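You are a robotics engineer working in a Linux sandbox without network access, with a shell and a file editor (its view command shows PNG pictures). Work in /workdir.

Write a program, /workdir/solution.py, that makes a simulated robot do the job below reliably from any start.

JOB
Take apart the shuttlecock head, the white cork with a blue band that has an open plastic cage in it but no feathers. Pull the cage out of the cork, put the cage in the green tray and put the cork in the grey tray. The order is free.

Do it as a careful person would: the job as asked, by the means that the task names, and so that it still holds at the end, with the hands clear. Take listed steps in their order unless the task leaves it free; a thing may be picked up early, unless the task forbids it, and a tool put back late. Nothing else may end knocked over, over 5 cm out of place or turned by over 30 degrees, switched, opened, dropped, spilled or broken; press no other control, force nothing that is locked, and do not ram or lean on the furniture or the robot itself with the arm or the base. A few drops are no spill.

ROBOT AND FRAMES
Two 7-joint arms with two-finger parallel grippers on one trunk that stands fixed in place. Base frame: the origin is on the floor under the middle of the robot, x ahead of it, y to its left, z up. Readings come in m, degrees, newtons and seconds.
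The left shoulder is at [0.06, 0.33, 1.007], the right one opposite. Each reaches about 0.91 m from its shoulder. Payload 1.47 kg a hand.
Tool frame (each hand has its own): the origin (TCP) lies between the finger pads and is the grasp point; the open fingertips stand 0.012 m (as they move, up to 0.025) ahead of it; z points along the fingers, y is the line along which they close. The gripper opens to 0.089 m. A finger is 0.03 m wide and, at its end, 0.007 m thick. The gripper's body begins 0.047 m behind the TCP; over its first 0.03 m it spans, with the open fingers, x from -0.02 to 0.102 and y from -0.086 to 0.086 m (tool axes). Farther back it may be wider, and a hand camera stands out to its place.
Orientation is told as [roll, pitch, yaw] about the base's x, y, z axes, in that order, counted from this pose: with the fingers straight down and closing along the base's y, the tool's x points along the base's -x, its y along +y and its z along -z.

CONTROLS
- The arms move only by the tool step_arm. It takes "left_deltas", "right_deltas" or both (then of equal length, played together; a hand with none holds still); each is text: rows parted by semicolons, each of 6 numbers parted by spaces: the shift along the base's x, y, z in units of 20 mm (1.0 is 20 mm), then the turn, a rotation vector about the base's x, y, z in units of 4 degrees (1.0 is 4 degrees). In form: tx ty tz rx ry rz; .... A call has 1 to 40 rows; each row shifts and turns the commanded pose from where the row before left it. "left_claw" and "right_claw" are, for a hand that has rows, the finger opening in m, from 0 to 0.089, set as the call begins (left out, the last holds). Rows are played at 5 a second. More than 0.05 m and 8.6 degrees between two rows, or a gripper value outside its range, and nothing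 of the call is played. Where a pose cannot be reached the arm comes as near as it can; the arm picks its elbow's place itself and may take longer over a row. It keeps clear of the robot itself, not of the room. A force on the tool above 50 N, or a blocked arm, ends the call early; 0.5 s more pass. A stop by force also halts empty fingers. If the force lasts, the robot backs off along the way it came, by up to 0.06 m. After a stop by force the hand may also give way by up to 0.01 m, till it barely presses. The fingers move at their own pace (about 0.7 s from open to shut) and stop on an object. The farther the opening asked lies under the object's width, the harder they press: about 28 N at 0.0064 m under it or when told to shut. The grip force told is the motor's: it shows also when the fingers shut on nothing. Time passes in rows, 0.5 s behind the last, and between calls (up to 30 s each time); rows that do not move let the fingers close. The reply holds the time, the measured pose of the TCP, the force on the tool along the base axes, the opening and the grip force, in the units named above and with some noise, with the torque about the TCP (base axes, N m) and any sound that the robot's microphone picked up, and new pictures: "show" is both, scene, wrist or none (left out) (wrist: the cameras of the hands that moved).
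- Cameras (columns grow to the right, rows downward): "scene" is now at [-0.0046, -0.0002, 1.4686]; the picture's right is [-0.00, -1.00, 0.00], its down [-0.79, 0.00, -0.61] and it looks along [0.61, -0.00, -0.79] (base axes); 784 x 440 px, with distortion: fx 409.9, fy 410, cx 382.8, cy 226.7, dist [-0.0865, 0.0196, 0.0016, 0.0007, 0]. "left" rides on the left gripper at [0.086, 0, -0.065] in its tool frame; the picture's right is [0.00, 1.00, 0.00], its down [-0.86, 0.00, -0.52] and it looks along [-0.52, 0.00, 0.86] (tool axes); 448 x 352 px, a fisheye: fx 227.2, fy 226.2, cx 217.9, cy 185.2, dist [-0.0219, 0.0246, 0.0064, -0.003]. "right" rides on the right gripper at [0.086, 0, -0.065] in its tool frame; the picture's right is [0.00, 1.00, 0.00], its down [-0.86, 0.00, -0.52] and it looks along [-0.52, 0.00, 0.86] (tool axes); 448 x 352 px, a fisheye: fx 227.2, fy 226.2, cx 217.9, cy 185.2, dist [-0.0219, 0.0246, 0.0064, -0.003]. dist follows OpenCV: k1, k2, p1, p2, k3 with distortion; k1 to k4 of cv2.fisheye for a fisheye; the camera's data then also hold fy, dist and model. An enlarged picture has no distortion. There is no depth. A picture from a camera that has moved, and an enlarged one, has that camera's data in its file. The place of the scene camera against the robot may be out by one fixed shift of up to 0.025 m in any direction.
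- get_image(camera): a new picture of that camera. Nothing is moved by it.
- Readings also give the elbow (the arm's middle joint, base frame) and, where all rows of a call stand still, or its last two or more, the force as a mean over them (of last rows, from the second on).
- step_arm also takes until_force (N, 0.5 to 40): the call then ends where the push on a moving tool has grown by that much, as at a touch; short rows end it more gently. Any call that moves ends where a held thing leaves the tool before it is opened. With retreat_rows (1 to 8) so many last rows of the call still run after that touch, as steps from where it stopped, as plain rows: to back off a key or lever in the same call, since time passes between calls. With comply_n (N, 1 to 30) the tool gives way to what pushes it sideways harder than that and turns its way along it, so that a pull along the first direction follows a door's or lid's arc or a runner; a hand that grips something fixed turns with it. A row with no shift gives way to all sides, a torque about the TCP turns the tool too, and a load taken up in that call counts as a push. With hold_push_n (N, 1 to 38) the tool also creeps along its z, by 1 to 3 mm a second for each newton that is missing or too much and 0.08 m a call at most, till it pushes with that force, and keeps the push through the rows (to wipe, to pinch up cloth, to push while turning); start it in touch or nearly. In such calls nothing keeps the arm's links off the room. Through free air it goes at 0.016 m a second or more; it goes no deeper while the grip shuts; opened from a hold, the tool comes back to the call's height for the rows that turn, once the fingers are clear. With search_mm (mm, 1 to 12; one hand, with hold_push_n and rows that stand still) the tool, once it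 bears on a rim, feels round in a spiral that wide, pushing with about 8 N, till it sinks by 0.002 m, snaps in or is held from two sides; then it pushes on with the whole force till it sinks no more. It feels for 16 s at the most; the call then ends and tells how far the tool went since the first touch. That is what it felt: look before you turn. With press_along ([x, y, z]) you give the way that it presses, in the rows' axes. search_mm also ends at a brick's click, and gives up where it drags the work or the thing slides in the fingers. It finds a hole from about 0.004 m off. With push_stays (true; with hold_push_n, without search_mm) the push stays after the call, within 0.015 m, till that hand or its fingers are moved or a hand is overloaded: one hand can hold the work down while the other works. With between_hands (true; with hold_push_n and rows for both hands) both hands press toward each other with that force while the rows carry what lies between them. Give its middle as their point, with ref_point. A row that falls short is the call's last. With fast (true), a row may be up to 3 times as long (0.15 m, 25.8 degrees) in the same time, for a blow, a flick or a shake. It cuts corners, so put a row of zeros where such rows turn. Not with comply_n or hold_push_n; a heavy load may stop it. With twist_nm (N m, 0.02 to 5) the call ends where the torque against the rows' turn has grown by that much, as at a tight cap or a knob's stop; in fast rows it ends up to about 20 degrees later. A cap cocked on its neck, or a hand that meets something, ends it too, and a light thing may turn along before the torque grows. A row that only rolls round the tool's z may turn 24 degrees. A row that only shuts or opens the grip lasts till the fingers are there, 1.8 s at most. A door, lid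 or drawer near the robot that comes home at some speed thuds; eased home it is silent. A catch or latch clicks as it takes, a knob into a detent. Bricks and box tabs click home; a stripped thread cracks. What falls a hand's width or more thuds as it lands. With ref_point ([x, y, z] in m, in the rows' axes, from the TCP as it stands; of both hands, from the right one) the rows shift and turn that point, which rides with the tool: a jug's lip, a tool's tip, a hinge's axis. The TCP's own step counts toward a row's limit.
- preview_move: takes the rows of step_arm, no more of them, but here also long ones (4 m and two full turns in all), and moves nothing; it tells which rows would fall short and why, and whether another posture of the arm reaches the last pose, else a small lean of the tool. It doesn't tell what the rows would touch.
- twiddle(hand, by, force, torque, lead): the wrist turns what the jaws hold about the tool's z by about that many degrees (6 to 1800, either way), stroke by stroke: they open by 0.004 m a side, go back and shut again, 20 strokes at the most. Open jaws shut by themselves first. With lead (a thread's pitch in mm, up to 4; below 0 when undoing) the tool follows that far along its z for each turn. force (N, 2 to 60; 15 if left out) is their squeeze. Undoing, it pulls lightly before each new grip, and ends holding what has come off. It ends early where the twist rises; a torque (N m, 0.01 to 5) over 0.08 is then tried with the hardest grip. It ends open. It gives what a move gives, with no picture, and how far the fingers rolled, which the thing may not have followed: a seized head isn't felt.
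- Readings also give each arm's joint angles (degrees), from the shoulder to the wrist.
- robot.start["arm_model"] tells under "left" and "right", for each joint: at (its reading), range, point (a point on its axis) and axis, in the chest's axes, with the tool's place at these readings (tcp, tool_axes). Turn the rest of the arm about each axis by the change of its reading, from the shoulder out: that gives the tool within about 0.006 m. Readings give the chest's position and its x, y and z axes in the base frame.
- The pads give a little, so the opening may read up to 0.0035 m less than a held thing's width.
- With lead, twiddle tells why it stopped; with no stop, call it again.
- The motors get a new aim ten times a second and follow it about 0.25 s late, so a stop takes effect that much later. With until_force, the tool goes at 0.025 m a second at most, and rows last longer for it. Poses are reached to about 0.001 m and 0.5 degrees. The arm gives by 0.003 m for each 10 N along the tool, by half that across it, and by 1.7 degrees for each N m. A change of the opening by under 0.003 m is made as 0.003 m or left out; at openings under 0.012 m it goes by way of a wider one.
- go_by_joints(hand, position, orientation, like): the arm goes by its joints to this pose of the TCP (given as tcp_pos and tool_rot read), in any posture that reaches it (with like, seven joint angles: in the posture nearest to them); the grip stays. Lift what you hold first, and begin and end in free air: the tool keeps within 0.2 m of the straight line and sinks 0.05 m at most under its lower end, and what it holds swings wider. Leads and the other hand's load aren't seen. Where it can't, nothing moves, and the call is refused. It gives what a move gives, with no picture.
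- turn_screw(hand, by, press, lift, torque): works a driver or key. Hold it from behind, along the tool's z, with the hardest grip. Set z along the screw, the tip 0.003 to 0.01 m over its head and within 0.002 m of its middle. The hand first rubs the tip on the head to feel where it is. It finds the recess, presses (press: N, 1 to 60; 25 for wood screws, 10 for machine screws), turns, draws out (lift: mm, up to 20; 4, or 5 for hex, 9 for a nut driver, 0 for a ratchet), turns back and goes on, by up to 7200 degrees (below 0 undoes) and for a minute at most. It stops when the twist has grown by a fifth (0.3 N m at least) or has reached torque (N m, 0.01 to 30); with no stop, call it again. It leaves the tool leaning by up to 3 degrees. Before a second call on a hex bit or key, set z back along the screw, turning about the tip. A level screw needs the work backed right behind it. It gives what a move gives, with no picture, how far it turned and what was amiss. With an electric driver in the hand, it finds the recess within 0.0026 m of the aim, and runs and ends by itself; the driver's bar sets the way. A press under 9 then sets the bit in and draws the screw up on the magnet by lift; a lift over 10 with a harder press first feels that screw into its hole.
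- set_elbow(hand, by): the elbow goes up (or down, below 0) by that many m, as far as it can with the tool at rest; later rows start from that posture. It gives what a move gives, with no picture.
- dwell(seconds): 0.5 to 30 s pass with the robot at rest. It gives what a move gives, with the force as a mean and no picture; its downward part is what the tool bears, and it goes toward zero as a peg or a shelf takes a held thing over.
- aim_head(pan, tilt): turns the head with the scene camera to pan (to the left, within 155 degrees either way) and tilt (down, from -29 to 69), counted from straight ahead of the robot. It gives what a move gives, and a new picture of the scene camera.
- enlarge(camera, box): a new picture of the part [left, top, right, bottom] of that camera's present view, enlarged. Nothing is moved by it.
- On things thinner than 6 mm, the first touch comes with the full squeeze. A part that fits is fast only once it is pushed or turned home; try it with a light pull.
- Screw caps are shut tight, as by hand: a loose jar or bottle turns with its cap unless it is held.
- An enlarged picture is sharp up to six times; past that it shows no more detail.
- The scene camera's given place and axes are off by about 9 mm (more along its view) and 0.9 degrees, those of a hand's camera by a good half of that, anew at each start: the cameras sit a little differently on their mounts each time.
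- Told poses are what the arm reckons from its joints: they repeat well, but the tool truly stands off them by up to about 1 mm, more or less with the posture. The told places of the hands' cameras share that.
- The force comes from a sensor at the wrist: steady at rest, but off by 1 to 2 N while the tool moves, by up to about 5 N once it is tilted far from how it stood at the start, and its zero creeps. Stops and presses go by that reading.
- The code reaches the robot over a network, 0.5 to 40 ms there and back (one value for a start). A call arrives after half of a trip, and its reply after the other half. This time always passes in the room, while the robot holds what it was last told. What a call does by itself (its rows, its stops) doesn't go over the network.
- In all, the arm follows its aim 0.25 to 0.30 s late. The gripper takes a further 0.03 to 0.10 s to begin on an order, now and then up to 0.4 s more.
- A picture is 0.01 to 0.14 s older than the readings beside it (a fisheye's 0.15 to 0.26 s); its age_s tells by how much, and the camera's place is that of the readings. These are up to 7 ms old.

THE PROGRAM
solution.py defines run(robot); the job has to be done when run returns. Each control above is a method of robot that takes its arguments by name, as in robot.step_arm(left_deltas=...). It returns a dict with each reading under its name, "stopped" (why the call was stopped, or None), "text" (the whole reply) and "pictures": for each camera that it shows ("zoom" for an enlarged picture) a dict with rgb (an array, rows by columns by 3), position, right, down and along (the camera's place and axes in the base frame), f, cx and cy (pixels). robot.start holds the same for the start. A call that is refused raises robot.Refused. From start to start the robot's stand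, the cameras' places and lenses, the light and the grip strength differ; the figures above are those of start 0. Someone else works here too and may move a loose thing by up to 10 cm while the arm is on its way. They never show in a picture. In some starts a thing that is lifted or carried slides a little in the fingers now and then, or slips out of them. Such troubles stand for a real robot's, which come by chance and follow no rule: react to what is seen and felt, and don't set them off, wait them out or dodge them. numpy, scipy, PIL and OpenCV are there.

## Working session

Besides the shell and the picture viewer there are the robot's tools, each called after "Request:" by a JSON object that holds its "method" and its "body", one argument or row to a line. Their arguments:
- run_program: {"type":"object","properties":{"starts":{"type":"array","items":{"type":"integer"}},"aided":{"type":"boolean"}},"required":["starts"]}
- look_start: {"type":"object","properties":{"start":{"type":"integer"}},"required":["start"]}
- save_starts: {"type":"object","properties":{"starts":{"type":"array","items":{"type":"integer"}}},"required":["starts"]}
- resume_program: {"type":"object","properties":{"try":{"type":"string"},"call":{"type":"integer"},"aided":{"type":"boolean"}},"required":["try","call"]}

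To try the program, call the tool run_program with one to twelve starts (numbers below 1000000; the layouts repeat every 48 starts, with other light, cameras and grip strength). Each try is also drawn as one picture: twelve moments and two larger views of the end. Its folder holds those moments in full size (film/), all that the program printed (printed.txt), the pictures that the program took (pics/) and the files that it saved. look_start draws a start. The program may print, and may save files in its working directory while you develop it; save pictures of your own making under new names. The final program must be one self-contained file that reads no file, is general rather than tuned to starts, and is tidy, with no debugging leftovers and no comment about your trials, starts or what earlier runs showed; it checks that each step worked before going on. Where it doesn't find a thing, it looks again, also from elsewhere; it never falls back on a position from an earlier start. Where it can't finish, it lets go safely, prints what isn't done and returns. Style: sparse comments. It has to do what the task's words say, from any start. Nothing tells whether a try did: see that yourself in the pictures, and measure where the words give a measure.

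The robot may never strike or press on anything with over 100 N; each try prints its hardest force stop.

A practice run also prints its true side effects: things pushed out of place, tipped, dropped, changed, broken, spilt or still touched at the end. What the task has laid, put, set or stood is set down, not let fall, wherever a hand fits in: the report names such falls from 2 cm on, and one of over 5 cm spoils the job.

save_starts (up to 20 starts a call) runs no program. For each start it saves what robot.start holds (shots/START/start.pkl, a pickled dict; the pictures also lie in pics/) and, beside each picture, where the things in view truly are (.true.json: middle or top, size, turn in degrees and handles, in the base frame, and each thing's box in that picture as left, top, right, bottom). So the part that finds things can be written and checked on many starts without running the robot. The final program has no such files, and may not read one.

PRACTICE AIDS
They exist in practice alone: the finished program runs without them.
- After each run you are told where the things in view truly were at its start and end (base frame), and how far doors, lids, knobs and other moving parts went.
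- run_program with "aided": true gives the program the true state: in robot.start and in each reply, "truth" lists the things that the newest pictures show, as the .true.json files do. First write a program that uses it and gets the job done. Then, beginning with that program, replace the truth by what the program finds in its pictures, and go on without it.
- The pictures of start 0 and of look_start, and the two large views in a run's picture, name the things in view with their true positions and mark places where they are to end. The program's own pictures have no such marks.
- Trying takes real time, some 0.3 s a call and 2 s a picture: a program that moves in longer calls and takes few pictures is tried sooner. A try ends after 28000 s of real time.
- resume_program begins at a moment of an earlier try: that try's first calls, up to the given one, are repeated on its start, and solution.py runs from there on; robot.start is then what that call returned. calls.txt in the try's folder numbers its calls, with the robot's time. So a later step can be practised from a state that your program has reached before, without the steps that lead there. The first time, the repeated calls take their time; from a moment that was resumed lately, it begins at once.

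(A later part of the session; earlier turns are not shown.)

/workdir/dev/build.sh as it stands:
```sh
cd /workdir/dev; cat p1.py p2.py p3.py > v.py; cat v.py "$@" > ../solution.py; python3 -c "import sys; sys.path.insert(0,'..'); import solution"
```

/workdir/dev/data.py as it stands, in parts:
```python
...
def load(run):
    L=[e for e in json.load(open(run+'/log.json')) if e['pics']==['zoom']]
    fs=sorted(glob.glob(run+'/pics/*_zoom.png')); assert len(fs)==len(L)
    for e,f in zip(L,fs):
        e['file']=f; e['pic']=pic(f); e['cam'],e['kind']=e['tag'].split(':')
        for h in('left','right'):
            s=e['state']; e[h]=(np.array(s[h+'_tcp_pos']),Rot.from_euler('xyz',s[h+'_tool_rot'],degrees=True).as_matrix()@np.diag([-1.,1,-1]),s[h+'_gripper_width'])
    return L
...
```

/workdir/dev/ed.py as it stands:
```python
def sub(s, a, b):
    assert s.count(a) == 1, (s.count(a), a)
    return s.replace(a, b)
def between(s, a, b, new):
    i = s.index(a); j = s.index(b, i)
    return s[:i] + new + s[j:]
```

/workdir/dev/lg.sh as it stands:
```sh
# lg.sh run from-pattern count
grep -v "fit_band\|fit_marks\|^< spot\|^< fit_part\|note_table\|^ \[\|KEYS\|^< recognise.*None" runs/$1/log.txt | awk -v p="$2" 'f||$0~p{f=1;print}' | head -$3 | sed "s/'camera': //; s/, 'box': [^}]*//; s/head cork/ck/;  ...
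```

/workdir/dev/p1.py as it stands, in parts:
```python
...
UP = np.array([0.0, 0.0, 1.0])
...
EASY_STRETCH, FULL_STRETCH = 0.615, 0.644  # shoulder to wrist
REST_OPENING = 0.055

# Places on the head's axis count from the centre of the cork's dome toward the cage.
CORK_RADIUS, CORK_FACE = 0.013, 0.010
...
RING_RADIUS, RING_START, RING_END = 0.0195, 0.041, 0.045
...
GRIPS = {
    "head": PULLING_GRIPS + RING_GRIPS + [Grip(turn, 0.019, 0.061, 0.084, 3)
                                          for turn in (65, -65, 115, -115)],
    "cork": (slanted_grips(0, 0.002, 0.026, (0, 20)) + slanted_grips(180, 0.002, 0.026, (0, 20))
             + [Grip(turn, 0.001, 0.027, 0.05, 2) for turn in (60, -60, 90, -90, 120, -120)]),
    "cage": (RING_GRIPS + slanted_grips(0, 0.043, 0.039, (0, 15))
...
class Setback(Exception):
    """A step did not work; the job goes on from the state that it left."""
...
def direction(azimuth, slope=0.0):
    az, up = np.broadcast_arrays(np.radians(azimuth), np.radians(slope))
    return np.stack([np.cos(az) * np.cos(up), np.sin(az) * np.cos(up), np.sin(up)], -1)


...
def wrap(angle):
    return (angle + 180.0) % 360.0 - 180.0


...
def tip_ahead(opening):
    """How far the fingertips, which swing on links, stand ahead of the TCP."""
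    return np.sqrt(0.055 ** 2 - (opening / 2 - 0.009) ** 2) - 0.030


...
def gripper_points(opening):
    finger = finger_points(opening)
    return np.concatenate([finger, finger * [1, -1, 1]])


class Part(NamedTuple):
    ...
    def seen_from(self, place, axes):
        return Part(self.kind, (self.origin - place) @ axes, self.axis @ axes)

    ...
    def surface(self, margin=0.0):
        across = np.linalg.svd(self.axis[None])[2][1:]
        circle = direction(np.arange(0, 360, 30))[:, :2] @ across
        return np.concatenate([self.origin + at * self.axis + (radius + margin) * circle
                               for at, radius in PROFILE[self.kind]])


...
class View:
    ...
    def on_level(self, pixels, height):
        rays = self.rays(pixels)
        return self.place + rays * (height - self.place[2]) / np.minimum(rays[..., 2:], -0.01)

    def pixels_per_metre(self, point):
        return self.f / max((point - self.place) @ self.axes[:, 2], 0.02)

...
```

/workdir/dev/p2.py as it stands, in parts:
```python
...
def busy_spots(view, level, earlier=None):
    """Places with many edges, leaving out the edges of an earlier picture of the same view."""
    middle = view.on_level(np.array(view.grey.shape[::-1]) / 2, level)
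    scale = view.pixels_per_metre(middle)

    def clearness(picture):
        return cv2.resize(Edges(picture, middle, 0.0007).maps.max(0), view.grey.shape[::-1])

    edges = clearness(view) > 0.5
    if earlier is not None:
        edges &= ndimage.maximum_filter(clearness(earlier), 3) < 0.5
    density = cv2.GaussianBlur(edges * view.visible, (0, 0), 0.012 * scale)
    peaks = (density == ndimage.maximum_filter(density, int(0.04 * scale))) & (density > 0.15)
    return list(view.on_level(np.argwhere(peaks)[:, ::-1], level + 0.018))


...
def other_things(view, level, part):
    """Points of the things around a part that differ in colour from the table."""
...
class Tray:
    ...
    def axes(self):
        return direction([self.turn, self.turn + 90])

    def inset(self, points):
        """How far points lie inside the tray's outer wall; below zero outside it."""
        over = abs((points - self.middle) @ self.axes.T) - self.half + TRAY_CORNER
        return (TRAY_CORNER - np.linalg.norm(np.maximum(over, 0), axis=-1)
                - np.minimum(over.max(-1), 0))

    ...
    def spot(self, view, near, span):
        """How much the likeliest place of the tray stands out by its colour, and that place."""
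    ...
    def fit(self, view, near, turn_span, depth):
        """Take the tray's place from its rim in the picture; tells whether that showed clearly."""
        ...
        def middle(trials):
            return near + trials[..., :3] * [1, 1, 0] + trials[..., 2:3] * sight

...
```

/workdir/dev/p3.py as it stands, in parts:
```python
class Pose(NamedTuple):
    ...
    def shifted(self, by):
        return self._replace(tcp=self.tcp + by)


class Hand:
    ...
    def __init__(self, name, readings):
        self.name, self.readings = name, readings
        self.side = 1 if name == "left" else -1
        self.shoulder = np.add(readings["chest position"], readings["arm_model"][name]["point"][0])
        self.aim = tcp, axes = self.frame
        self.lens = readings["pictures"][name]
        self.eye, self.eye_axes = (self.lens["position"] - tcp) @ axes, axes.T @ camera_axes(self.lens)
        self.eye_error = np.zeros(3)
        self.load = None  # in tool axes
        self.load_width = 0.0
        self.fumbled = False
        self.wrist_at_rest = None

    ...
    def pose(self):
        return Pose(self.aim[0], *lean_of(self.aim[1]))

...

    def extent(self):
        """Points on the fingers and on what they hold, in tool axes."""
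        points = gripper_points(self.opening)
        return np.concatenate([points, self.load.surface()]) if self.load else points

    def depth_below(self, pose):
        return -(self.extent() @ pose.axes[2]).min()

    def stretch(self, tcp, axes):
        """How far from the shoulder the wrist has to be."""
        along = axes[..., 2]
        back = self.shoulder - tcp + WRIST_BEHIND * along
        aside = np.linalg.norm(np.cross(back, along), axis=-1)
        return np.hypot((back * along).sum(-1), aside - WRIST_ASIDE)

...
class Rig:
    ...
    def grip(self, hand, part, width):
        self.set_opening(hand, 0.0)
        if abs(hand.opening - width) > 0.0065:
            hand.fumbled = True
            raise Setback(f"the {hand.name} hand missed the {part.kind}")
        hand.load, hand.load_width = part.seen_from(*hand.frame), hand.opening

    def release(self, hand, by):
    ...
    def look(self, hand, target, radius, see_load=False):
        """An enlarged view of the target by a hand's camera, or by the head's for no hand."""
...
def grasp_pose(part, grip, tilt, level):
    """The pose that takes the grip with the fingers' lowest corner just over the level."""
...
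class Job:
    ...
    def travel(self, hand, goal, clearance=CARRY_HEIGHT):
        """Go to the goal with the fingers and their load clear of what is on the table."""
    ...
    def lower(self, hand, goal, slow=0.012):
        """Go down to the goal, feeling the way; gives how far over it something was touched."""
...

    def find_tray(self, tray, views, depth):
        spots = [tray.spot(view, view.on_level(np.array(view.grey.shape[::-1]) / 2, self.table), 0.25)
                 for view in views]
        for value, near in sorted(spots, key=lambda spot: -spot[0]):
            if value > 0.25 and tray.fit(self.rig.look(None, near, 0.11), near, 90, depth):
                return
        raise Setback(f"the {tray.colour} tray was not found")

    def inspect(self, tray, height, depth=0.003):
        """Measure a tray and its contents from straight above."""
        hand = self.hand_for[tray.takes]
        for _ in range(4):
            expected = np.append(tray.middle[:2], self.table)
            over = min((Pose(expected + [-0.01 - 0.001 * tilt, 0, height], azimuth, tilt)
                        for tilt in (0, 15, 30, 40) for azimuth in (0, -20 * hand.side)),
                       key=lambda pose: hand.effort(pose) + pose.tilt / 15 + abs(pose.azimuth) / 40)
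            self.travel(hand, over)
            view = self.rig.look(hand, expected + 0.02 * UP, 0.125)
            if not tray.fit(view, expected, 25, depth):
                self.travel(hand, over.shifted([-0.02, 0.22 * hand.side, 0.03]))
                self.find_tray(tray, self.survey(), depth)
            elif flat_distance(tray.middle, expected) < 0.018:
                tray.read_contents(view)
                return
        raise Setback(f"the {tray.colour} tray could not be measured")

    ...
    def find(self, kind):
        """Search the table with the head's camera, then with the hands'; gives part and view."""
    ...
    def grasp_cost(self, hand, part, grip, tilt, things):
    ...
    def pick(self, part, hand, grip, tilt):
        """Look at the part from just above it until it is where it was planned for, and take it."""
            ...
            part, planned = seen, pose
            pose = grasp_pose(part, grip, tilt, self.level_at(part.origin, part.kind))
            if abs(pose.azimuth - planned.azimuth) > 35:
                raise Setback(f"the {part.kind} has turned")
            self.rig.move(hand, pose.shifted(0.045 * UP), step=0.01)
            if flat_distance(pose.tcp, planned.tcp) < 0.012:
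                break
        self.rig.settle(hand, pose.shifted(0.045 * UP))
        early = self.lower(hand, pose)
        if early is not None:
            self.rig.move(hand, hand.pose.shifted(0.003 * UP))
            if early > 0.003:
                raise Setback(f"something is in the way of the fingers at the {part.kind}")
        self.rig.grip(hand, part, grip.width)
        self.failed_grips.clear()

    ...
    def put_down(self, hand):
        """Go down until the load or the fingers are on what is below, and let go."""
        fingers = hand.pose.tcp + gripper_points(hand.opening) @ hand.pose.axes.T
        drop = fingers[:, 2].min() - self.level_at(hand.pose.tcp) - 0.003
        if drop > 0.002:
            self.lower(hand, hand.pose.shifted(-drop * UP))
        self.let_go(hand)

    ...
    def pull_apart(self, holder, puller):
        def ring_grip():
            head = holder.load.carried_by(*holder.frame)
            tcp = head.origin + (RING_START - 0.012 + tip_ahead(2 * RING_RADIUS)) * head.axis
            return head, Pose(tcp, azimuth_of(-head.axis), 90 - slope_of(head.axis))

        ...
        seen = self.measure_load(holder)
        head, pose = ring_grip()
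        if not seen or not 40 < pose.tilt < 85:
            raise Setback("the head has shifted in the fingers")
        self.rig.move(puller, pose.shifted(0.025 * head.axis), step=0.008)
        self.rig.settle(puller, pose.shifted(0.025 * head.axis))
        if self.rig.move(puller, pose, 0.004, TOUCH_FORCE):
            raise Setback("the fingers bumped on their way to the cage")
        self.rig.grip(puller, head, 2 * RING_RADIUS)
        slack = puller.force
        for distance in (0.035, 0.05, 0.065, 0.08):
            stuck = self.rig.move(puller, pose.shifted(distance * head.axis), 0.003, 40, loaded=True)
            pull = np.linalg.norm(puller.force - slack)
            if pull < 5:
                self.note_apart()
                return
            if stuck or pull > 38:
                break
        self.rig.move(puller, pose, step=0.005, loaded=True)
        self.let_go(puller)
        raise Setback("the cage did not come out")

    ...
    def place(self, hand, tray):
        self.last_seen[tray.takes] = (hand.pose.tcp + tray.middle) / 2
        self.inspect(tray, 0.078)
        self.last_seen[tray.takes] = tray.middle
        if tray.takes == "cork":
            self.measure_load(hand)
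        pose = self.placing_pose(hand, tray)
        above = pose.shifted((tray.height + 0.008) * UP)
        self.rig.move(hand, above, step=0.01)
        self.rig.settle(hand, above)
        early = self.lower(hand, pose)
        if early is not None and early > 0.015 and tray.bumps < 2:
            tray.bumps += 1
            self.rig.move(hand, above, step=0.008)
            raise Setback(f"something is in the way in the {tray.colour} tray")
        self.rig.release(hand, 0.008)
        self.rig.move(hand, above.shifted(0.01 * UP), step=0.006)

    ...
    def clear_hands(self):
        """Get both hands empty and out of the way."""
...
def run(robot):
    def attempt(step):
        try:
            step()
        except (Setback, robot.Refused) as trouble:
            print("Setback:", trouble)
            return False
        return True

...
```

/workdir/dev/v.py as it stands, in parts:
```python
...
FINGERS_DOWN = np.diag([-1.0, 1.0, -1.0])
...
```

View /workdir/pics/m.png

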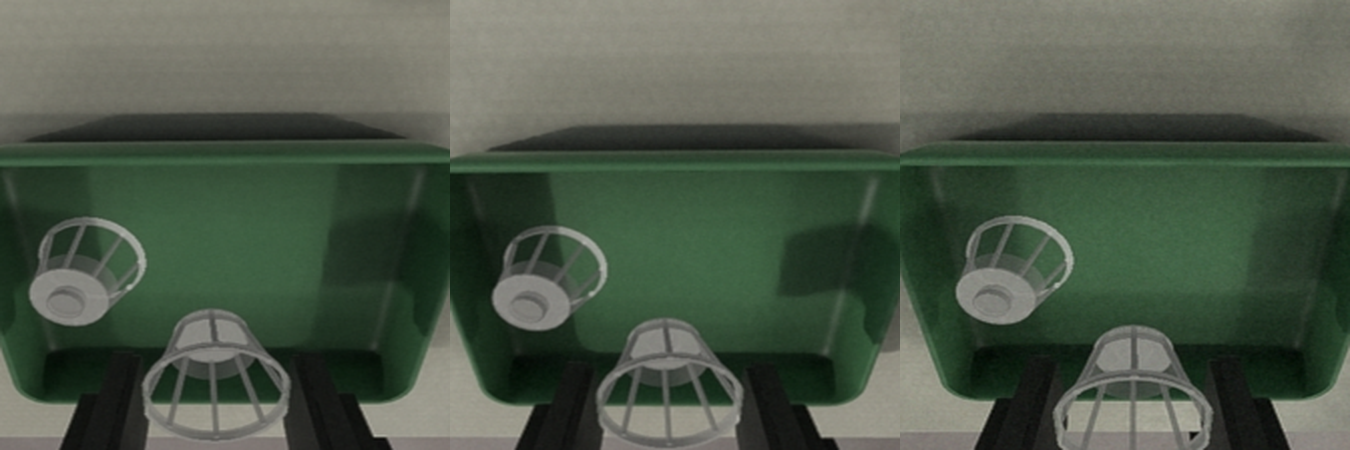

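```bash
cd /workdir && sed -n 40,56p runs/016_start201/calls.txt | cut -c1-150; sh dev/lg.sh 016_start201 "> pull_apart" 14
```

```text
40 65.4 s step_arm
41 68.8 s step_arm
42 70.9 s step_arm
43 75.1 s step_arm
44 75.1 s enlarge
45 79.3 s step_arm
46 81.8 s step_arm
47 83.2 s step_arm
48 84.4 s dwell
49 85.8 s step_arm
50 88.4 s step_arm
51 89.6 s step_arm
52 91.2 s step_arm
53 93.9 s step_arm
54 94.0 s enlarge
55 99.2 s step_arm
56 99.2 s enlarge
> pull_apart . right left
  #34 s 54.1 ('l' [0.6003 0.4499 0.9578] [-0.1 40.2 169.8] [0.0 0.6 0.0] 0.07 [-16 0 4 131 55 18 -71])
  #35 s 57.5 ('l' [0.671 0.1274 0.8534] [0.0 64.4 89.5] [0.4 0.1 -0.5] 0.07 [-10 47 14 86 62 67 -127])
  #36 pic14 {'right'} []
< fit_held . (head [0.6705 0.0387 0.8097] [0.0032 0.8999 0.436 ]) => (head [0.671  0.0389 0.8098] [-0.0309  0.8849  0.4648])
< measure_load . right => True
  #37 s 59.9 ('l' [0.6686 0.1086 0.8473] [0.0 62.6 91.7] [-0.1 -0.1 0.0] 0.07 [-8 45 15 90 63 62 -126])
  #38 s 61.0 ('l' [0.6688 0.1072 0.8459] [-0.1 62.1 92.1] [0.2 0.0 -0.3] 0.07 [-8 45 15 90 64 61 -126])
  #39 s 63.4 ('l' [0.669 0.0848 0.8339] [-0.1 62.2 92.1] [-0.3 -0.1 -0.2] 0.07 [-6 46 16 90 64 59 -126])
  #40 s 65.4 ('l' [0.669 0.0849 0.8339] [0.0 62.2 92.1] [-0.3 0.0 0.0] 0.0385 [-6 46 16 90 64 59 -126])
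  #41 s 68.8 ('l' [0.6632 0.1026 0.8464] [1.1 62.4 92.3] [1.9 -15.9 -9.7] 0.0385 [-8 44 15 91 63 62 -126])
  #42 s 70.9 ('l' [0.6676 0.1295 0.8582] [-0.1 62.1 92.1] [0.6 -0.1 -0.1] 0.0387 [-10 43 14 91 62 63 -126])
  >> heard: pop
> serve . <green [0.6204 0.2301 0.7504] 0.9 n=1>
```

```bash
cd /workdir && cat > dev/x1.py <<'E'


DEEPER = 0.0
def run(robot):
    np.set_printoptions(precision=1, suppress=True, linewidth=200)
    def fr(r, h):
        return np.array(r[h + '_tcp_pos']), Rotation.from_euler("xyz", r[h + "_tool_rot"], degrees=True).as_matrix() @ FINGERS_DOWN
    r0 = robot.start; back = -fr(r0, 'left')[1][:, 2]
    def rows(d, n): return ';'.join([' '.join(f'{v:.5f}' for v in back * d / n / 0.02) + ' 0 0 0'] * n)
    def show(r, d):
        T = {}
        for t in r.get('truth') or []:
            if t['centre'][2] > 0.79: T[t['name']] = np.array(t['centre'])
        (l, L), (q, Q) = fr(r, 'left'), fr(r, 'right')
        print(r['t'], round(d * 1e3), 'L', round((l - r0['left_tcp_pos']) @ back * 1e3, 1), 'R', round((q - r0['right_tcp_pos']) @ back * 1e3, 1), 'F', np.array(r['left_force']) @ L, r['left_gripper_width'], r['left_grasp_force'],
              'cage', (T.get('stalk frame', l) - l) @ L * 1e3, 'cork', (T.get('head cork', q) - q) @ Q * 1e3, r.get('heard') or '', r['stopped'] or '')
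    if DEEPER: robot.step_arm(left_deltas=rows(-DEEPER, 4))
    d = -DEEPER
    show(robot.step_arm(left_deltas=rows(0, 4), left_claw=0.0, show='wrist'), d)
    for s in [0.015] + [0.004] * 10:
        d += s
        r = robot.step_arm(left_deltas=rows(s, 1 + int(s / 0.003)), show='wrist'); show(r, d)
        if r.get('heard'): break
E
sh dev/build.sh x1.py
```

```text
(no output)
```

Request:
{"method": "resume_program", "body": {
  "try": "016_start201",
  "call": 39,
  "aided": true
}}

```text
start 201: the program ran to its end; ended at 76 s after 10 calls; force stops 0; side effects: head is still touched; head/frame is still touched; picture: runs/017_start201/film.png
truly, at the start (base frame, m): head cork middle [0.773, 0.061, 0.763], turned 84.0 degrees; stalk frame middle [0.776, 0.087, 0.766], turned 84.0 degrees; frames tray middle [0.62, 0.23, 0.767], turned -90.0 degrees; corks tray middle [0.64, -0.15, 0.765], turned -90.0 degrees; blue-banded cork middle [0.622, -0.111, 0.765], turned 70.0 degrees; blue-banded cork middle [0.653, -0.146, 0.765], turned -55.0 degrees; blue-banded cork middle [0.657, -0.113, 0.765], turned -70.0 degrees; blue-banded cork middle [0.649, -0.179, 0.765], turned -40.0 degrees; stalk frame middle [0.625, 0.275, 0.774], turned -90.0 degrees; clear tape roll middle [0.777, -0.102, 0.757], turned -90.0 degrees; feather middle [0.667, 0.38, 0.761], turned -140.0 degrees; feather middle [0.66, 0.383, 0.752], turned -170.0 degrees; feather middle [0.677, 0.381, 0.762], turned -145.0 degrees; feather middle [0.641, 0.425, 0.761], turned -122.0 degrees
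truly, at the end (base frame, m): head cork middle [0.671, 0.036, 0.81], turned 93.0 degrees; stalk frame middle [0.67, 0.095, 0.839], turned 93.0 degrees; frames tray middle [0.62, 0.23, 0.767], turned -90.0 degrees; corks tray middle [0.64, -0.15, 0.765], turned -90.0 degrees; blue-banded cork middle [0.657, -0.113, 0.765], turned -70.0 degrees; blue-banded cork middle [0.622, -0.111, 0.765], turned 70.0 degrees; stalk frame middle [0.625, 0.275, 0.774], turned -90.0 degrees; clear tape roll middle [0.777, -0.102, 0.757], turned -90.0 degrees; blue-banded cork middle [0.653, -0.146, 0.765], turned -55.0 degrees; black-banded cork middle [0.854, 0.001, 0.762], turned -31.0 degrees; bare cork middle [0.844, -0.055, 0.763], turned -90.0 degrees; cork band middle [0.861, -0.004, 0.764], turned -31.0 degrees; blue-banded cork middle [0.649, -0.179, 0.765], turned -40.0 degrees; feather middle [0.667, 0.38, 0.761], turned -140.0 degrees; feather middle [0.677, 0.381, 0.762], turned -145.0 degrees; feather middle [0.66, 0.383, 0.752], turned -170.0 degrees
65.6 0 L 0.1 R 0.0 F [0.1 0.2 0. ] 0.0385 28.2 cage [ 1.4  0.2 28.7] cork [-5.9  0.5 18.7]  
67.4 15 L 9.1 R 8.6 F [-0.8 -1.   8.5] 0.0385 27.7 cage [ 1.1  0.8 28.1] cork [-5.2  0.  18.9]  
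68.4 19 L 11.2 R 10.7 F [-1.  -1.  10.5] 0.0385 27.6 cage [ 1.   0.2 28.1] cork [-5.6  0.6 18.3]  
69.3 23 L 13.8 R 13.2 F [-0.9 -1.2 12.4] 0.0385 27.7 cage [ 1.3 -0.  27.9] cork [-6.   0.3 18.2]  
70.3 27 L 16.3 R 15.4 F [-1.1 -1.5 14.3] 0.0385 27.9 cage [ 1.7  0.2 29. ] cork [-6.  -0.1 18.2]  
71.3 31 L 18.6 R 17.5 F [-0.6 -1.4 16.8] 0.0385 27.9 cage [ 1.6  0.1 29.1] cork [-5.8  0.7 18.1]  
72.3 35 L 21.2 R 19.4 F [-0.6 -1.6 18.4] 0.0385 27.4 cage [ 0.8 -0.3 29.4] cork [-6.   0.4 18.8]  
73.2 39 L 24.9 R 19.5 F [-0.7 -1.8 18.6] 0.0387 27.7 cage [ 0.9 -0.2 33. ] cork [-5.9  0.5 18.5]  
74.2 43 L 28.4 R 19.5 F [-0.8 -2.3 18.6] 0.0387 27.6 cage [ 0.8 -0.3 36.6] cork [-6.   0.6 18.5]  
76.0 47 L 49.3 R 0.0 F [-0.4 -0.2  0.3] 0.0387 27.8 cage [ 0.7 -1.  38.1] cork [-5.9  0.8 18.7] pop
```

```bash
cd /workdir && sed -i 's/^DEEPER = 0.0/DEEPER = 0.006/; s/for s in \[0.015\] + \[0.004\] \* 10:/for s in [0.030] + [0.005] * 3 + [0.001] * 14:/' dev/x1.py && sh dev/build.sh x1.py
```

```text
(no output)
```

Request:
{"method": "resume_program", "body": {
  "try": "016_start201",
  "call": 39,
  "aided": true
}}

```text
start 201: the program ran to its end; ended at 80 s after 15 calls; force stops 0; side effects: head is still touched; head/frame is still touched; picture: runs/018_start201/film.png
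truly, at the start (base frame, m): head cork middle [0.773, 0.061, 0.763], turned 84.0 degrees; stalk frame middle [0.776, 0.087, 0.766], turned 84.0 degrees; frames tray middle [0.62, 0.23, 0.767], turned -90.0 degrees; corks tray middle [0.64, -0.15, 0.765], turned -90.0 degrees; blue-banded cork middle [0.622, -0.111, 0.765], turned 70.0 degrees; blue-banded cork middle [0.653, -0.146, 0.765], turned -55.0 degrees; blue-banded cork middle [0.657, -0.113, 0.765], turned -70.0 degrees; blue-banded cork middle [0.649, -0.179, 0.765], turned -40.0 degrees; stalk frame middle [0.625, 0.275, 0.774], turned -90.0 degrees; clear tape roll middle [0.777, -0.102, 0.757], turned -90.0 degrees; feather middle [0.667, 0.38, 0.761], turned -140.0 degrees; feather middle [0.66, 0.383, 0.752], turned -170.0 degrees; feather middle [0.677, 0.381, 0.762], turned -145.0 degrees; feather middle [0.641, 0.425, 0.761], turned -122.0 degrees
truly, at the end (base frame, m): head cork middle [0.67, 0.036, 0.81], turned 93.0 degrees; stalk frame middle [0.67, 0.095, 0.84], turned 93.0 degrees; frames tray middle [0.62, 0.23, 0.767], turned -90.0 degrees; corks tray middle [0.64, -0.15, 0.765], turned -90.0 degrees; blue-banded cork middle [0.657, -0.113, 0.765], turned -70.0 degrees; blue-banded cork middle [0.622, -0.111, 0.765], turned 70.0 degrees; stalk frame middle [0.625, 0.275, 0.774], turned -90.0 degrees; clear tape roll middle [0.777, -0.102, 0.757], turned -90.0 degrees; blue-banded cork middle [0.653, -0.146, 0.765], turned -55.0 degrees; black-banded cork middle [0.854, 0.001, 0.762], turned -31.0 degrees; bare cork middle [0.844, -0.055, 0.763], turned -90.0 degrees; cork band middle [0.861, -0.004, 0.764], turned -31.0 degrees; blue-banded cork middle [0.649, -0.179, 0.765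], turned -40.0 degrees; feather middle [0.667, 0.38, 0.761], turned -140.0 degrees; feather middle [0.677, 0.381, 0.762], turned -145.0 degrees; feather middle [0.66, 0.383, 0.752], turned -170.0 degrees
67.0 -6 L -5.5 R 0.0 F [ 0.2 -0.2  0.1] 0.0385 27.7 cage [ 1.5  0.7 23. ] cork [-5.9  0.5 18.7]  
69.7 24 L 11.9 R 16.3 F [-0.8 -1.2 15.9] 0.0385 28.0 cage [ 1.5  0.  23.3] cork [-5.6 -0.  18.4]  
70.7 29 L 15.2 R 19.0 F [-1.  -1.4 17.8] 0.0385 27.9 cage [ 0.6 -0.2 23.4] cork [-5.6 -0.2 19.2]  
71.7 34 L 19.7 R 19.5 F [-0.8 -0.9 19.2] 0.0385 27.7 cage [ 0.5 -0.1 28. ] cork [-5.9 -0.3 18.8]  
72.7 39 L 24.6 R 19.5 F [-0.6 -1.9 18.8] 0.0387 28.3 cage [ 0.4  0.2 32.7] cork [-6.1  0.5 18.7]  
73.5 40 L 25.3 R 19.5 F [-0.8 -1.  18.7] 0.0387 27.3 cage [ 0.4 -0.6 33.5] cork [-6.1  0.2 18.9]  
74.2 41 L 26.6 R 19.6 F [-1.  -1.4 18.7] 0.0387 28.2 cage [ 0.2 -0.8 34.8] cork [-5.4  0.3 18.4]  
75.0 42 L 27.5 R 19.7 F [-1.1 -1.3 18.6] 0.0387 28.1 cage [ 0.1  0.1 35.7] cork [-5.3  0.5 18.3]  
75.8 43 L 28.7 R 19.6 F [-0.9 -2.  18.9] 0.0387 27.8 cage [ 0.2  0.1 36.9] cork [-6.1  0.5 18.6]  
76.6 44 L 29.4 R 19.5 F [-0.8 -1.4 18.4] 0.0387 28.2 cage [ 0.2 -0.5 37.6] cork [-6.1  0.3 18.7]  
77.3 45 L 30.1 R 19.9 F [-0.2 -1.2 19.1] 0.0387 28.1 cage [-0.5 -0.6 37.5] cork [-5.5  0.2 18.1]  
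78.1 46 L 31.0 R 20.9 F [-0.9 -1.1 19.9] 0.0387 28.2 cage [ 0.2 -0.5 37.9] cork [-6.1  0.4 18.6]  
78.9 47 L 31.1 R 21.0 F [-0.6 -1.1 20.1] 0.0387 27.6 cage [ 0.4 -0.4 37.9] cork [-6.   0.3 18.4]  
79.7 48 L 48.9 R 0.9 F [ 0.4 -0.4 -0.3] 0.0387 27.8 cage [ 0.  -0.1 37.2] cork [-5.9 -0.1 18.9] pop
```

```bash
cd /workdir && sed -i 's/^DEEPER = 0.006/DEEPER = 0.0/; s/left_claw=0.0,/left_claw=0.0386,/; s/for s in \[0.030\] + \[0.005\] \* 3 + \[0.001\] \* 14:/for s in [0.016] + [0.004] * 10:/' dev/x1.py && sh dev/build.sh x1.py
```

```text
(no output)
```

Request:
{"method": "resume_program", "body": {
  "try": "016_start201",
  "call": 39,
  "aided": true
}}

```text
start 201: the program ran to its end; ended at 77 s after 12 calls; force stops 0; side effects: head is still touched; picture: runs/019_start201/film.png
truly, at the start (base frame, m): head cork middle [0.773, 0.061, 0.763], turned 84.0 degrees; stalk frame middle [0.776, 0.087, 0.766], turned 84.0 degrees; frames tray middle [0.62, 0.23, 0.767], turned -90.0 degrees; corks tray middle [0.64, -0.15, 0.765], turned -90.0 degrees; blue-banded cork middle [0.622, -0.111, 0.765], turned 70.0 degrees; blue-banded cork middle [0.653, -0.146, 0.765], turned -55.0 degrees; blue-banded cork middle [0.657, -0.113, 0.765], turned -70.0 degrees; blue-banded cork middle [0.649, -0.179, 0.765], turned -40.0 degrees; stalk frame middle [0.625, 0.275, 0.774], turned -90.0 degrees; clear tape roll middle [0.777, -0.102, 0.757], turned -90.0 degrees; feather middle [0.667, 0.38, 0.761], turned -140.0 degrees; feather middle [0.66, 0.383, 0.752], turned -170.0 degrees; feather middle [0.677, 0.381, 0.762], turned -145.0 degrees; feather middle [0.641, 0.425, 0.761], turned -122.0 degrees
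truly, at the end (base frame, m): head cork middle [0.671, 0.036, 0.81], turned 93.0 degrees; stalk frame middle [0.67, 0.059, 0.822], turned 93.0 degrees; frames tray middle [0.62, 0.23, 0.767], turned -90.0 degrees; corks tray middle [0.64, -0.15, 0.765], turned -90.0 degrees; blue-banded cork middle [0.657, -0.113, 0.765], turned -70.0 degrees; blue-banded cork middle [0.622, -0.111, 0.765], turned 70.0 degrees; stalk frame middle [0.625, 0.275, 0.774], turned -90.0 degrees; clear tape roll middle [0.777, -0.102, 0.757], turned -90.0 degrees; blue-banded cork middle [0.653, -0.146, 0.765], turned -55.0 degrees; black-banded cork middle [0.854, 0.001, 0.762], turned -31.0 degrees; bare cork middle [0.844, -0.055, 0.763], turned -90.0 degrees; cork band middle [0.861, -0.004, 0.764], turned -31.0 degrees; blue-banded cork middle [0.649, -0.179, 0.765], turned -40.0 degrees; feather middle [0.667, 0.38, 0.761], turned -140.0 degrees; feather middle [0.677, 0.381, 0.762], turned -145.0 degrees; feather middle [0.66, 0.383, 0.752], turned -170.0 degrees
65.6 0 L 0.0 R 0.0 F [0.1 0.2 0.2] 0.0387 0.1 cage [ 1.4  0.2 28.6] cork [-5.9  0.6 18.7]  
67.4 16 L 16.3 R 0.0 F [0.1 0.1 0.2] 0.0387 0.1 cage [ 2.   0.5 44.8] cork [-5.9  0.6 18.7]  
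68.3 20 L 20.5 R 0.0 F [-0.   0.   0.6] 0.0387 0.1 cage [ 1.9  0.8 49. ] cork [-5.9  0.6 18.7]  
69.3 24 L 24.1 R 0.0 F [-0.1  0.1  0.3] 0.0387 0.1 cage [ 2.4  0.3 52.7] cork [-5.9  0.5 18.7]  
70.3 28 L 28.8 R 0.1 F [-0.1 -0.  -0. ] 0.0387 0.0 cage [ 2.1  0.5 57.4] cork [-5.9  0.6 18.6]  
71.3 32 L 32.4 R 0.0 F [-0.1 -0.2  0.3] 0.0387 0.1 cage [ 2.4  0.4 60.9] cork [-5.9  0.5 18.7]  
72.3 36 L 36.0 R 0.0 F [-0.  -0.1  0.1] 0.0387 0.1 cage [ 1.9  0.2 64.5] cork [-5.9  0.6 18.7]  
73.2 40 L 40.7 R 0.1 F [ 0.3 -0.2  0.3] 0.0387 0.1 cage [ 2.3  0.1 69.3] cork [-5.9  0.6 18.6]  
74.2 44 L 44.6 R 0.0 F [ 0.  -0.5  0.2] 0.0387 0.1 cage [ 2.2  0.5 73.1] cork [-5.9  0.6 18.7]  
75.2 48 L 48.1 R 0.0 F [ 0.  -0.3  0.2] 0.0387 0.0 cage [ 2.8 -0.5 76.6] cork [-5.9  0.5 18.7]  
76.2 52 L 52.8 R 0.0 F [-0.2 -0.3  0.6] 0.0387 0.1 cage [ 2.5 -0.1 81.4] cork [-5.9  0.6 18.7]  
77.2 56 L 56.2 R 0.0 F [-0.3  0.1  0.6] 0.0387 0.1 cage [ 3.3 -0.2 84.7] cork [-5.9  0.6 18.7]
```

```bash
cd /workdir && sed -i 's/left_claw=0.0386,/left_claw=0.0378,/' dev/x1.py && sh dev/build.sh x1.py
```

```text
(no output)
```

Request:
{"method": "resume_program", "body": {
  "try": "016_start201",
  "call": 39,
  "aided": true
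}}

```text
start 201: the program ran to its end; ended at 78 s after 12 calls; force stops 0; side effects: head is still touched; picture: runs/020_start201/film.png
truly, at the start (base frame, m): head cork middle [0.773, 0.061, 0.763], turned 84.0 degrees; stalk frame middle [0.776, 0.087, 0.766], turned 84.0 degrees; frames tray middle [0.62, 0.23, 0.767], turned -90.0 degrees; corks tray middle [0.64, -0.15, 0.765], turned -90.0 degrees; blue-banded cork middle [0.622, -0.111, 0.765], turned 70.0 degrees; blue-banded cork middle [0.653, -0.146, 0.765], turned -55.0 degrees; blue-banded cork middle [0.657, -0.113, 0.765], turned -70.0 degrees; blue-banded cork middle [0.649, -0.179, 0.765], turned -40.0 degrees; stalk frame middle [0.625, 0.275, 0.774], turned -90.0 degrees; clear tape roll middle [0.777, -0.102, 0.757], turned -90.0 degrees; feather middle [0.667, 0.38, 0.761], turned -140.0 degrees; feather middle [0.66, 0.383, 0.752], turned -170.0 degrees; feather middle [0.677, 0.381, 0.762], turned -145.0 degrees; feather middle [0.641, 0.425, 0.761], turned -122.0 degrees
truly, at the end (base frame, m): head cork middle [0.671, 0.036, 0.81], turned 93.0 degrees; stalk frame middle [0.67, 0.059, 0.822], turned 93.0 degrees; frames tray middle [0.62, 0.23, 0.767], turned -90.0 degrees; corks tray middle [0.64, -0.15, 0.765], turned -90.0 degrees; blue-banded cork middle [0.657, -0.113, 0.765], turned -70.0 degrees; blue-banded cork middle [0.622, -0.111, 0.765], turned 70.0 degrees; stalk frame middle [0.625, 0.275, 0.774], turned -90.0 degrees; clear tape roll middle [0.777, -0.102, 0.757], turned -90.0 degrees; blue-banded cork middle [0.653, -0.146, 0.765], turned -55.0 degrees; black-banded cork middle [0.854, 0.001, 0.762], turned -31.0 degrees; bare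 cork middle [0.844, -0.055, 0.763], turned -90.0 degrees; cork band middle [0.861, -0.004, 0.764], turned -31.0 degrees; blue-banded cork middle [0.649, -0.179, 0.765], turned -40.0 degrees; feather middle [0.667, 0.38, 0.761], turned -140.0 degrees; feather middle [0.677, 0.381, 0.762], turned -145.0 degrees; feather middle [0.66, 0.383, 0.752], turned -170.0 degrees
65.6 0 L 0.0 R 0.0 F [0.2 0.2 0.1] 0.0385 1.5 cage [ 1.4  0.1 28.6] cork [-5.9  0.5 18.7]  
68.0 16 L 16.4 R -0.3 F [-0.4  0.3  0.3] 0.0375 0.1 cage [ 1.6  0.4 44.9] cork [-5.6  0.5 18.8]  
69.0 20 L 20.2 R 0.0 F [-0.1 -0.1  0.5] 0.0375 0.1 cage [ 2.3  0.7 48.8] cork [-6.   0.5 18.7]  
69.9 24 L 24.4 R 0.0 F [ 0.  -0.1  0.5] 0.0375 0.1 cage [ 2.  -0.3 52.9] cork [-5.9  0.6 18.7]  
70.9 28 L 27.9 R 0.0 F [-0.2 -0.4  0.3] 0.0375 0.0 cage [ 2.5 -0.  56.5] cork [-5.9  0.5 18.7]  
71.9 32 L 32.9 R 0.0 F [ 0.1 -0.3  0.3] 0.0375 0.1 cage [ 2.   0.  61.5] cork [-5.9  0.6 18.7]  
72.9 36 L 36.6 R 0.1 F [-0.1 -0.2  0.2] 0.0375 0.1 cage [ 1.8  0.  65.2] cork [-6.   0.6 18.7]  
73.8 40 L 40.0 R 0.0 F [-0.2 -0.2  0.3] 0.0375 0.1 cage [ 2.5  0.1 68.6] cork [-5.9  0.5 18.7]  
74.8 44 L 44.8 R 0.0 F [-0.3 -0.4  0.5] 0.0375 0.0 cage [ 2.5 -0.8 73.4] cork [-5.9  0.6 18.7]  
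75.8 48 L 48.6 R 0.1 F [-0.1 -0.3  0.4] 0.0375 0.1 cage [ 2.2 -0.2 77.1] cork [-5.9  0.6 18.6]  
76.8 52 L 52.7 R 0.0 F [-0.4  0.   0.5] 0.0375 0.1 cage [ 3.  -0.5 81.2] cork [-5.9  0.5 18.7]  
77.8 56 L 56.4 R 0.0 F [ 0.1 -0.5  0.4] 0.0375 0.0 cage [ 2.3 -0.5 85. ] cork [-5.9  0.6 18.7]
```

```bash
cd /workdir && sed -i 's/rows(0, 4), left_claw=0.0378,/rows(0, 8), left_claw=0.0368,/; s/        if r.get(.heard.): break/        if r.get("heard") or r["left_grasp_force"] < 1: break/' dev/x1.py && sh dev/build.sh x1.py
```

```text
(no output)
```

Request:
{"method": "resume_program", "body": {
  "try": "016_start201",
  "call": 39,
  "aided": true
}}

```text
start 201: the program ran to its end; ended at 77 s after 10 calls; force stops 0; side effects: head is still touched; picture: runs/021_start201/film.png
truly, at the start (base frame, m): head cork middle [0.773, 0.061, 0.763], turned 84.0 degrees; stalk frame middle [0.776, 0.087, 0.766], turned 84.0 degrees; frames tray middle [0.62, 0.23, 0.767], turned -90.0 degrees; corks tray middle [0.64, -0.15, 0.765], turned -90.0 degrees; blue-banded cork middle [0.622, -0.111, 0.765], turned 70.0 degrees; blue-banded cork middle [0.653, -0.146, 0.765], turned -55.0 degrees; blue-banded cork middle [0.657, -0.113, 0.765], turned -70.0 degrees; blue-banded cork middle [0.649, -0.179, 0.765], turned -40.0 degrees; stalk frame middle [0.625, 0.275, 0.774], turned -90.0 degrees; clear tape roll middle [0.777, -0.102, 0.757], turned -90.0 degrees; feather middle [0.667, 0.38, 0.761], turned -140.0 degrees; feather middle [0.66, 0.383, 0.752], turned -170.0 degrees; feather middle [0.677, 0.381, 0.762], turned -145.0 degrees; feather middle [0.641, 0.425, 0.761], turned -122.0 degrees
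truly, at the end (base frame, m): head cork middle [0.671, 0.036, 0.81], turned 93.0 degrees; stalk frame middle [0.67, 0.059, 0.822], turned 93.0 degrees; frames tray middle [0.62, 0.23, 0.767], turned -90.0 degrees; corks tray middle [0.64, -0.15, 0.765], turned -90.0 degrees; blue-banded cork middle [0.657, -0.113, 0.765], turned -70.0 degrees; blue-banded cork middle [0.622, -0.111, 0.765], turned 70.0 degrees; clear tape roll middle [0.777, -0.102, 0.757], turned -90.0 degrees; stalk frame middle [0.625, 0.275, 0.774], turned -90.0 degrees; blue-banded cork middle [0.653, -0.146, 0.765], turned -55.0 degrees; black-banded cork middle [0.854, 0.001, 0.762], turned -31.0 degrees; bare cork middle [0.844, -0.055, 0.763], turned -90.0 degrees; cork band middle [0.861, -0.004, 0.764], turned -31.0 degrees; blue-banded cork middle [0.649, -0.179, 0.765], turned -40.0 degrees; feather middle [0.667, 0.38, 0.761], turned -140.0 degrees; feather middle [0.677, 0.381, 0.762], turned -145.0 degrees; feather middle [0.66, 0.383, 0.752], turned -170.0 degrees
66.6 0 L 0.1 R 0.0 F [ 0.1  0.3 -0.1] 0.0385 18.3 cage [ 1.4  0.2 28.7] cork [-5.9  0.5 18.7]  
68.4 16 L 9.5 R 9.0 F [-0.2 -1.1  9. ] 0.0385 17.8 cage [ 1.2  0.4 28.5] cork [-5.3  0.3 18.4]  
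69.3 20 L 11.7 R 10.8 F [-0.2 -0.8 11. ] 0.0385 17.7 cage [ 1.3  0.5 28.5] cork [-5.1 -0.1 18.9]  
70.3 24 L 14.3 R 12.9 F [-0.5 -1.1 12.5] 0.0385 17.8 cage [ 1.  -0.5 28.8] cork [-5.1  0.6 18.9]  
71.9 28 L 19.9 R 11.8 F [-0.  -0.8 11.7] 0.0387 16.0 cage [ 0.5 -0.  35.8] cork [-5.4  0.1 18.9]  
72.8 32 L 23.8 R 12.8 F [-0.6 -1.3 11.9] 0.0387 16.7 cage [ 1.1  0.  39.2] cork [-5.5  0.2 18.2]  
73.8 36 L 25.8 R 14.3 F [-0.5 -1.2 13.8] 0.0387 16.8 cage [ 0.9 -0.4 39. ] cork [-5.9  0.  19.1]  
74.8 40 L 28.0 R 16.4 F [-0.7 -1.5 15.7] 0.0387 16.5 cage [ 1.3 -0.1 39.8] cork [-6.2  0.5 18.3]  
75.8 44 L 30.6 R 18.4 F [-0.4 -1.2 17.6] 0.0387 16.6 cage [ 0.8 -0.6 40.1] cork [-5.3 -0.2 18.2]  
76.9 48 L 46.0 R -0.1 F [-0.1  0.1  0.4] 0.0367 0.0 cage [ 1.9 -0.4 74.6] cork [-5.6  0.7 18.6]  stopped in row 2 (left hand): the held thing left the tool; the commanded pose is now the measured one
```

```bash
cd /workdir/dev && python3 - <<'E'
from ed import *
s=open('p3.py').read()
s=sub(s,"        self.load_width = 0.0\n","        self.load_width = 0.0\n        self.slide = 0.0  # how far the load may have slid toward the fingertips\n")
s=between(s,"    def extent(self):","    def stretch(self",'''    def depth_below(self, pose):
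        """How far the fingers and what they hold reach below the TCP."""
        points = gripper_points(self.opening)
        if self.load:
            points = np.concatenate([points, self.load.surface() + [0, 0, self.slide]])
        return -(points @ pose.axes[2]).min()

''')
s=sub(s,"hand.load, hand.load_width = part.seen_from(*hand.frame), hand.opening\n","hand.load, hand.load_width, hand.slide = part.seen_from(*hand.frame), hand.opening, 0.0\n")
s=sub(s,'''        self.rig.grip(puller, head, 2 * RING_RADIUS)
        slack = puller.force
''','''        slack = puller.force
        self.rig.grip(puller, head, 2 * RING_RADIUS)
''')
s=sub(s,'''            if stuck or pull > 38:
                break
''','''            if stuck or pull > 38:
                break
            puller.slide = RING_DEPTH
''')
s=sub(s,"(RING_START - 0.012 + tip_ahead(2 * RING_RADIUS))","(RING_START - RING_DEPTH + tip_ahead(2 * RING_RADIUS))")
s=sub(s,"above = pose.shifted((tray.height + 0.008) * UP)","above = pose.shifted((tray.height + 0.008 + hand.slide) * UP)")
s=sub(s,'''        early = self.lower(hand, pose)
        if early is not None and early > 0.015 and tray.bumps < 2:''','''        early = self.lower(hand, pose, 0.012 + hand.slide)
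        if early is not None and early > 0.015 + hand.slide and tray.bumps < 2:''')
s=between(s,"    def find_tray(self","    def inspect(self",'''    def find_tray(self, tray, survey, depth):
        """Seek a tray in the survey, then beside it, then with the hands' cameras."""
        def found(camera, views):
            spots = [tray.spot(view, view.middle(self.table), 0.25) for view in views]
            return any(value > 0.25 and tray.fit(self.rig.look(camera, near, 0.11), near, 90, depth)
                       for value, near in sorted(spots, key=lambda spot: -spot[0]))

        if found(None, survey):
            return
        right, left = self.rig.hands
        for camera, y in ((None, 0.0), (None, -0.45), (None, 0.45), (right, -0.2), (left, 0.2)):
            if found(camera, [self.rig.look(camera, np.array([0.62, y, self.table]), 0.21)]):
                return
        raise Setback(f"the {tray.colour} tray was not found")

''')
s=sub(s,"except (Setback, robot.Refused) as trouble:","except (Setback, robot.Refused, ValueError, cv2.error) as trouble:")
open('p3.py','w').write(s)
s=open('p1.py').read()
s=sub(s,"REST_OPENING = 0.055\n","REST_OPENING = 0.055\nRING_DEPTH = 0.012  # how far the pulling fingers reach past the cage's ring\n")
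s=sub(s,"    def pixels_per_metre(self",'''    def middle(self, height):
        return self.on_level(np.array(self.grey.shape[::-1]) / 2, height)

    def pixels_per_metre(self''')
open('p1.py','w').write(s)
s=open('p2.py').read()
s=sub(s,"middle = view.on_level(np.array(view.grey.shape[::-1]) / 2, level)","middle = view.middle(level)")
open('p2.py','w').write(s)
E
cat > fault3.py <<'E'


# ---------------- test harness: really move and turn the head first; blind the head camera for one tray ----------------
_H = dict(done=False)
_ta, _ft = Job.take_apart, Job.find_tray
def take_apart(self):
    if not _H['done']:
        rng = np.random.default_rng(int(self.rig.scene['rgb'].sum()))
        self.clear_hands()
        part, view = self.find('head'); things = other_things(view, self.table, part)
        az = rng.uniform(130, 400)
        for k in range(300):
            if k % 30 == 29: az = rng.uniform(130, 400)
            to = Part('head', part.origin + direction(rng.uniform(0, 360)) * rng.uniform(0.03, 0.11), direction(az, 9))
            pts = to.surface()
            if min((-t.inset(pts)).min() for t in self.trays) < 0.015 or (len(things) and cKDTree(things).query(pts)[0].min() < 0.015) or to.origin[1] < part.origin[1] - 0.07: continue
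            o = [(self.grasp_cost(h, part, g, t, things) + self.grasp_cost(h, to, g, t, things) - g.cost, h, g, t) for h in self.rig.hands for g in GRIPS['head'] for t in (0, 15, 30, 45, 56)]
            c, h, g, t = min(o, key=lambda x: x[0])
            if c < 9: break
        print('MOVING head by', (to.origin - part.origin).round(2), 'to azimuth', round(wrap(az)), h.name, g.turn, t, round(c, 1))
        self.pick(part, h, g, t)
        self.travel(h, grasp_pose(to, g, t, self.table)); self.put_down(h)
        self.last_seen = {}; _H['done'] = True
    _ta(self)
def find_tray(self, tray, survey, depth):
    if tray.colour not in _H and int(self.rig.scene['rgb'].sum()) % 3 == ['grey', 'green'].index(tray.colour):
        _H[tray.colour] = 1; print('BLIND', tray.colour); sp = Tray.spot
        Tray.spot = lambda t, v, n, s: (0, n) if v.place[2] > 1.3 else sp(t, v, n, s)
        try: return _ft(self, tray, survey, depth)
        finally: Tray.spot = sp
    return _ft(self, tray, survey, depth)
Job.take_apart, Job.find_tray = take_apart, find_tray
E
sh build.sh wrap.py fault3.py
```

```text
(no output)
```

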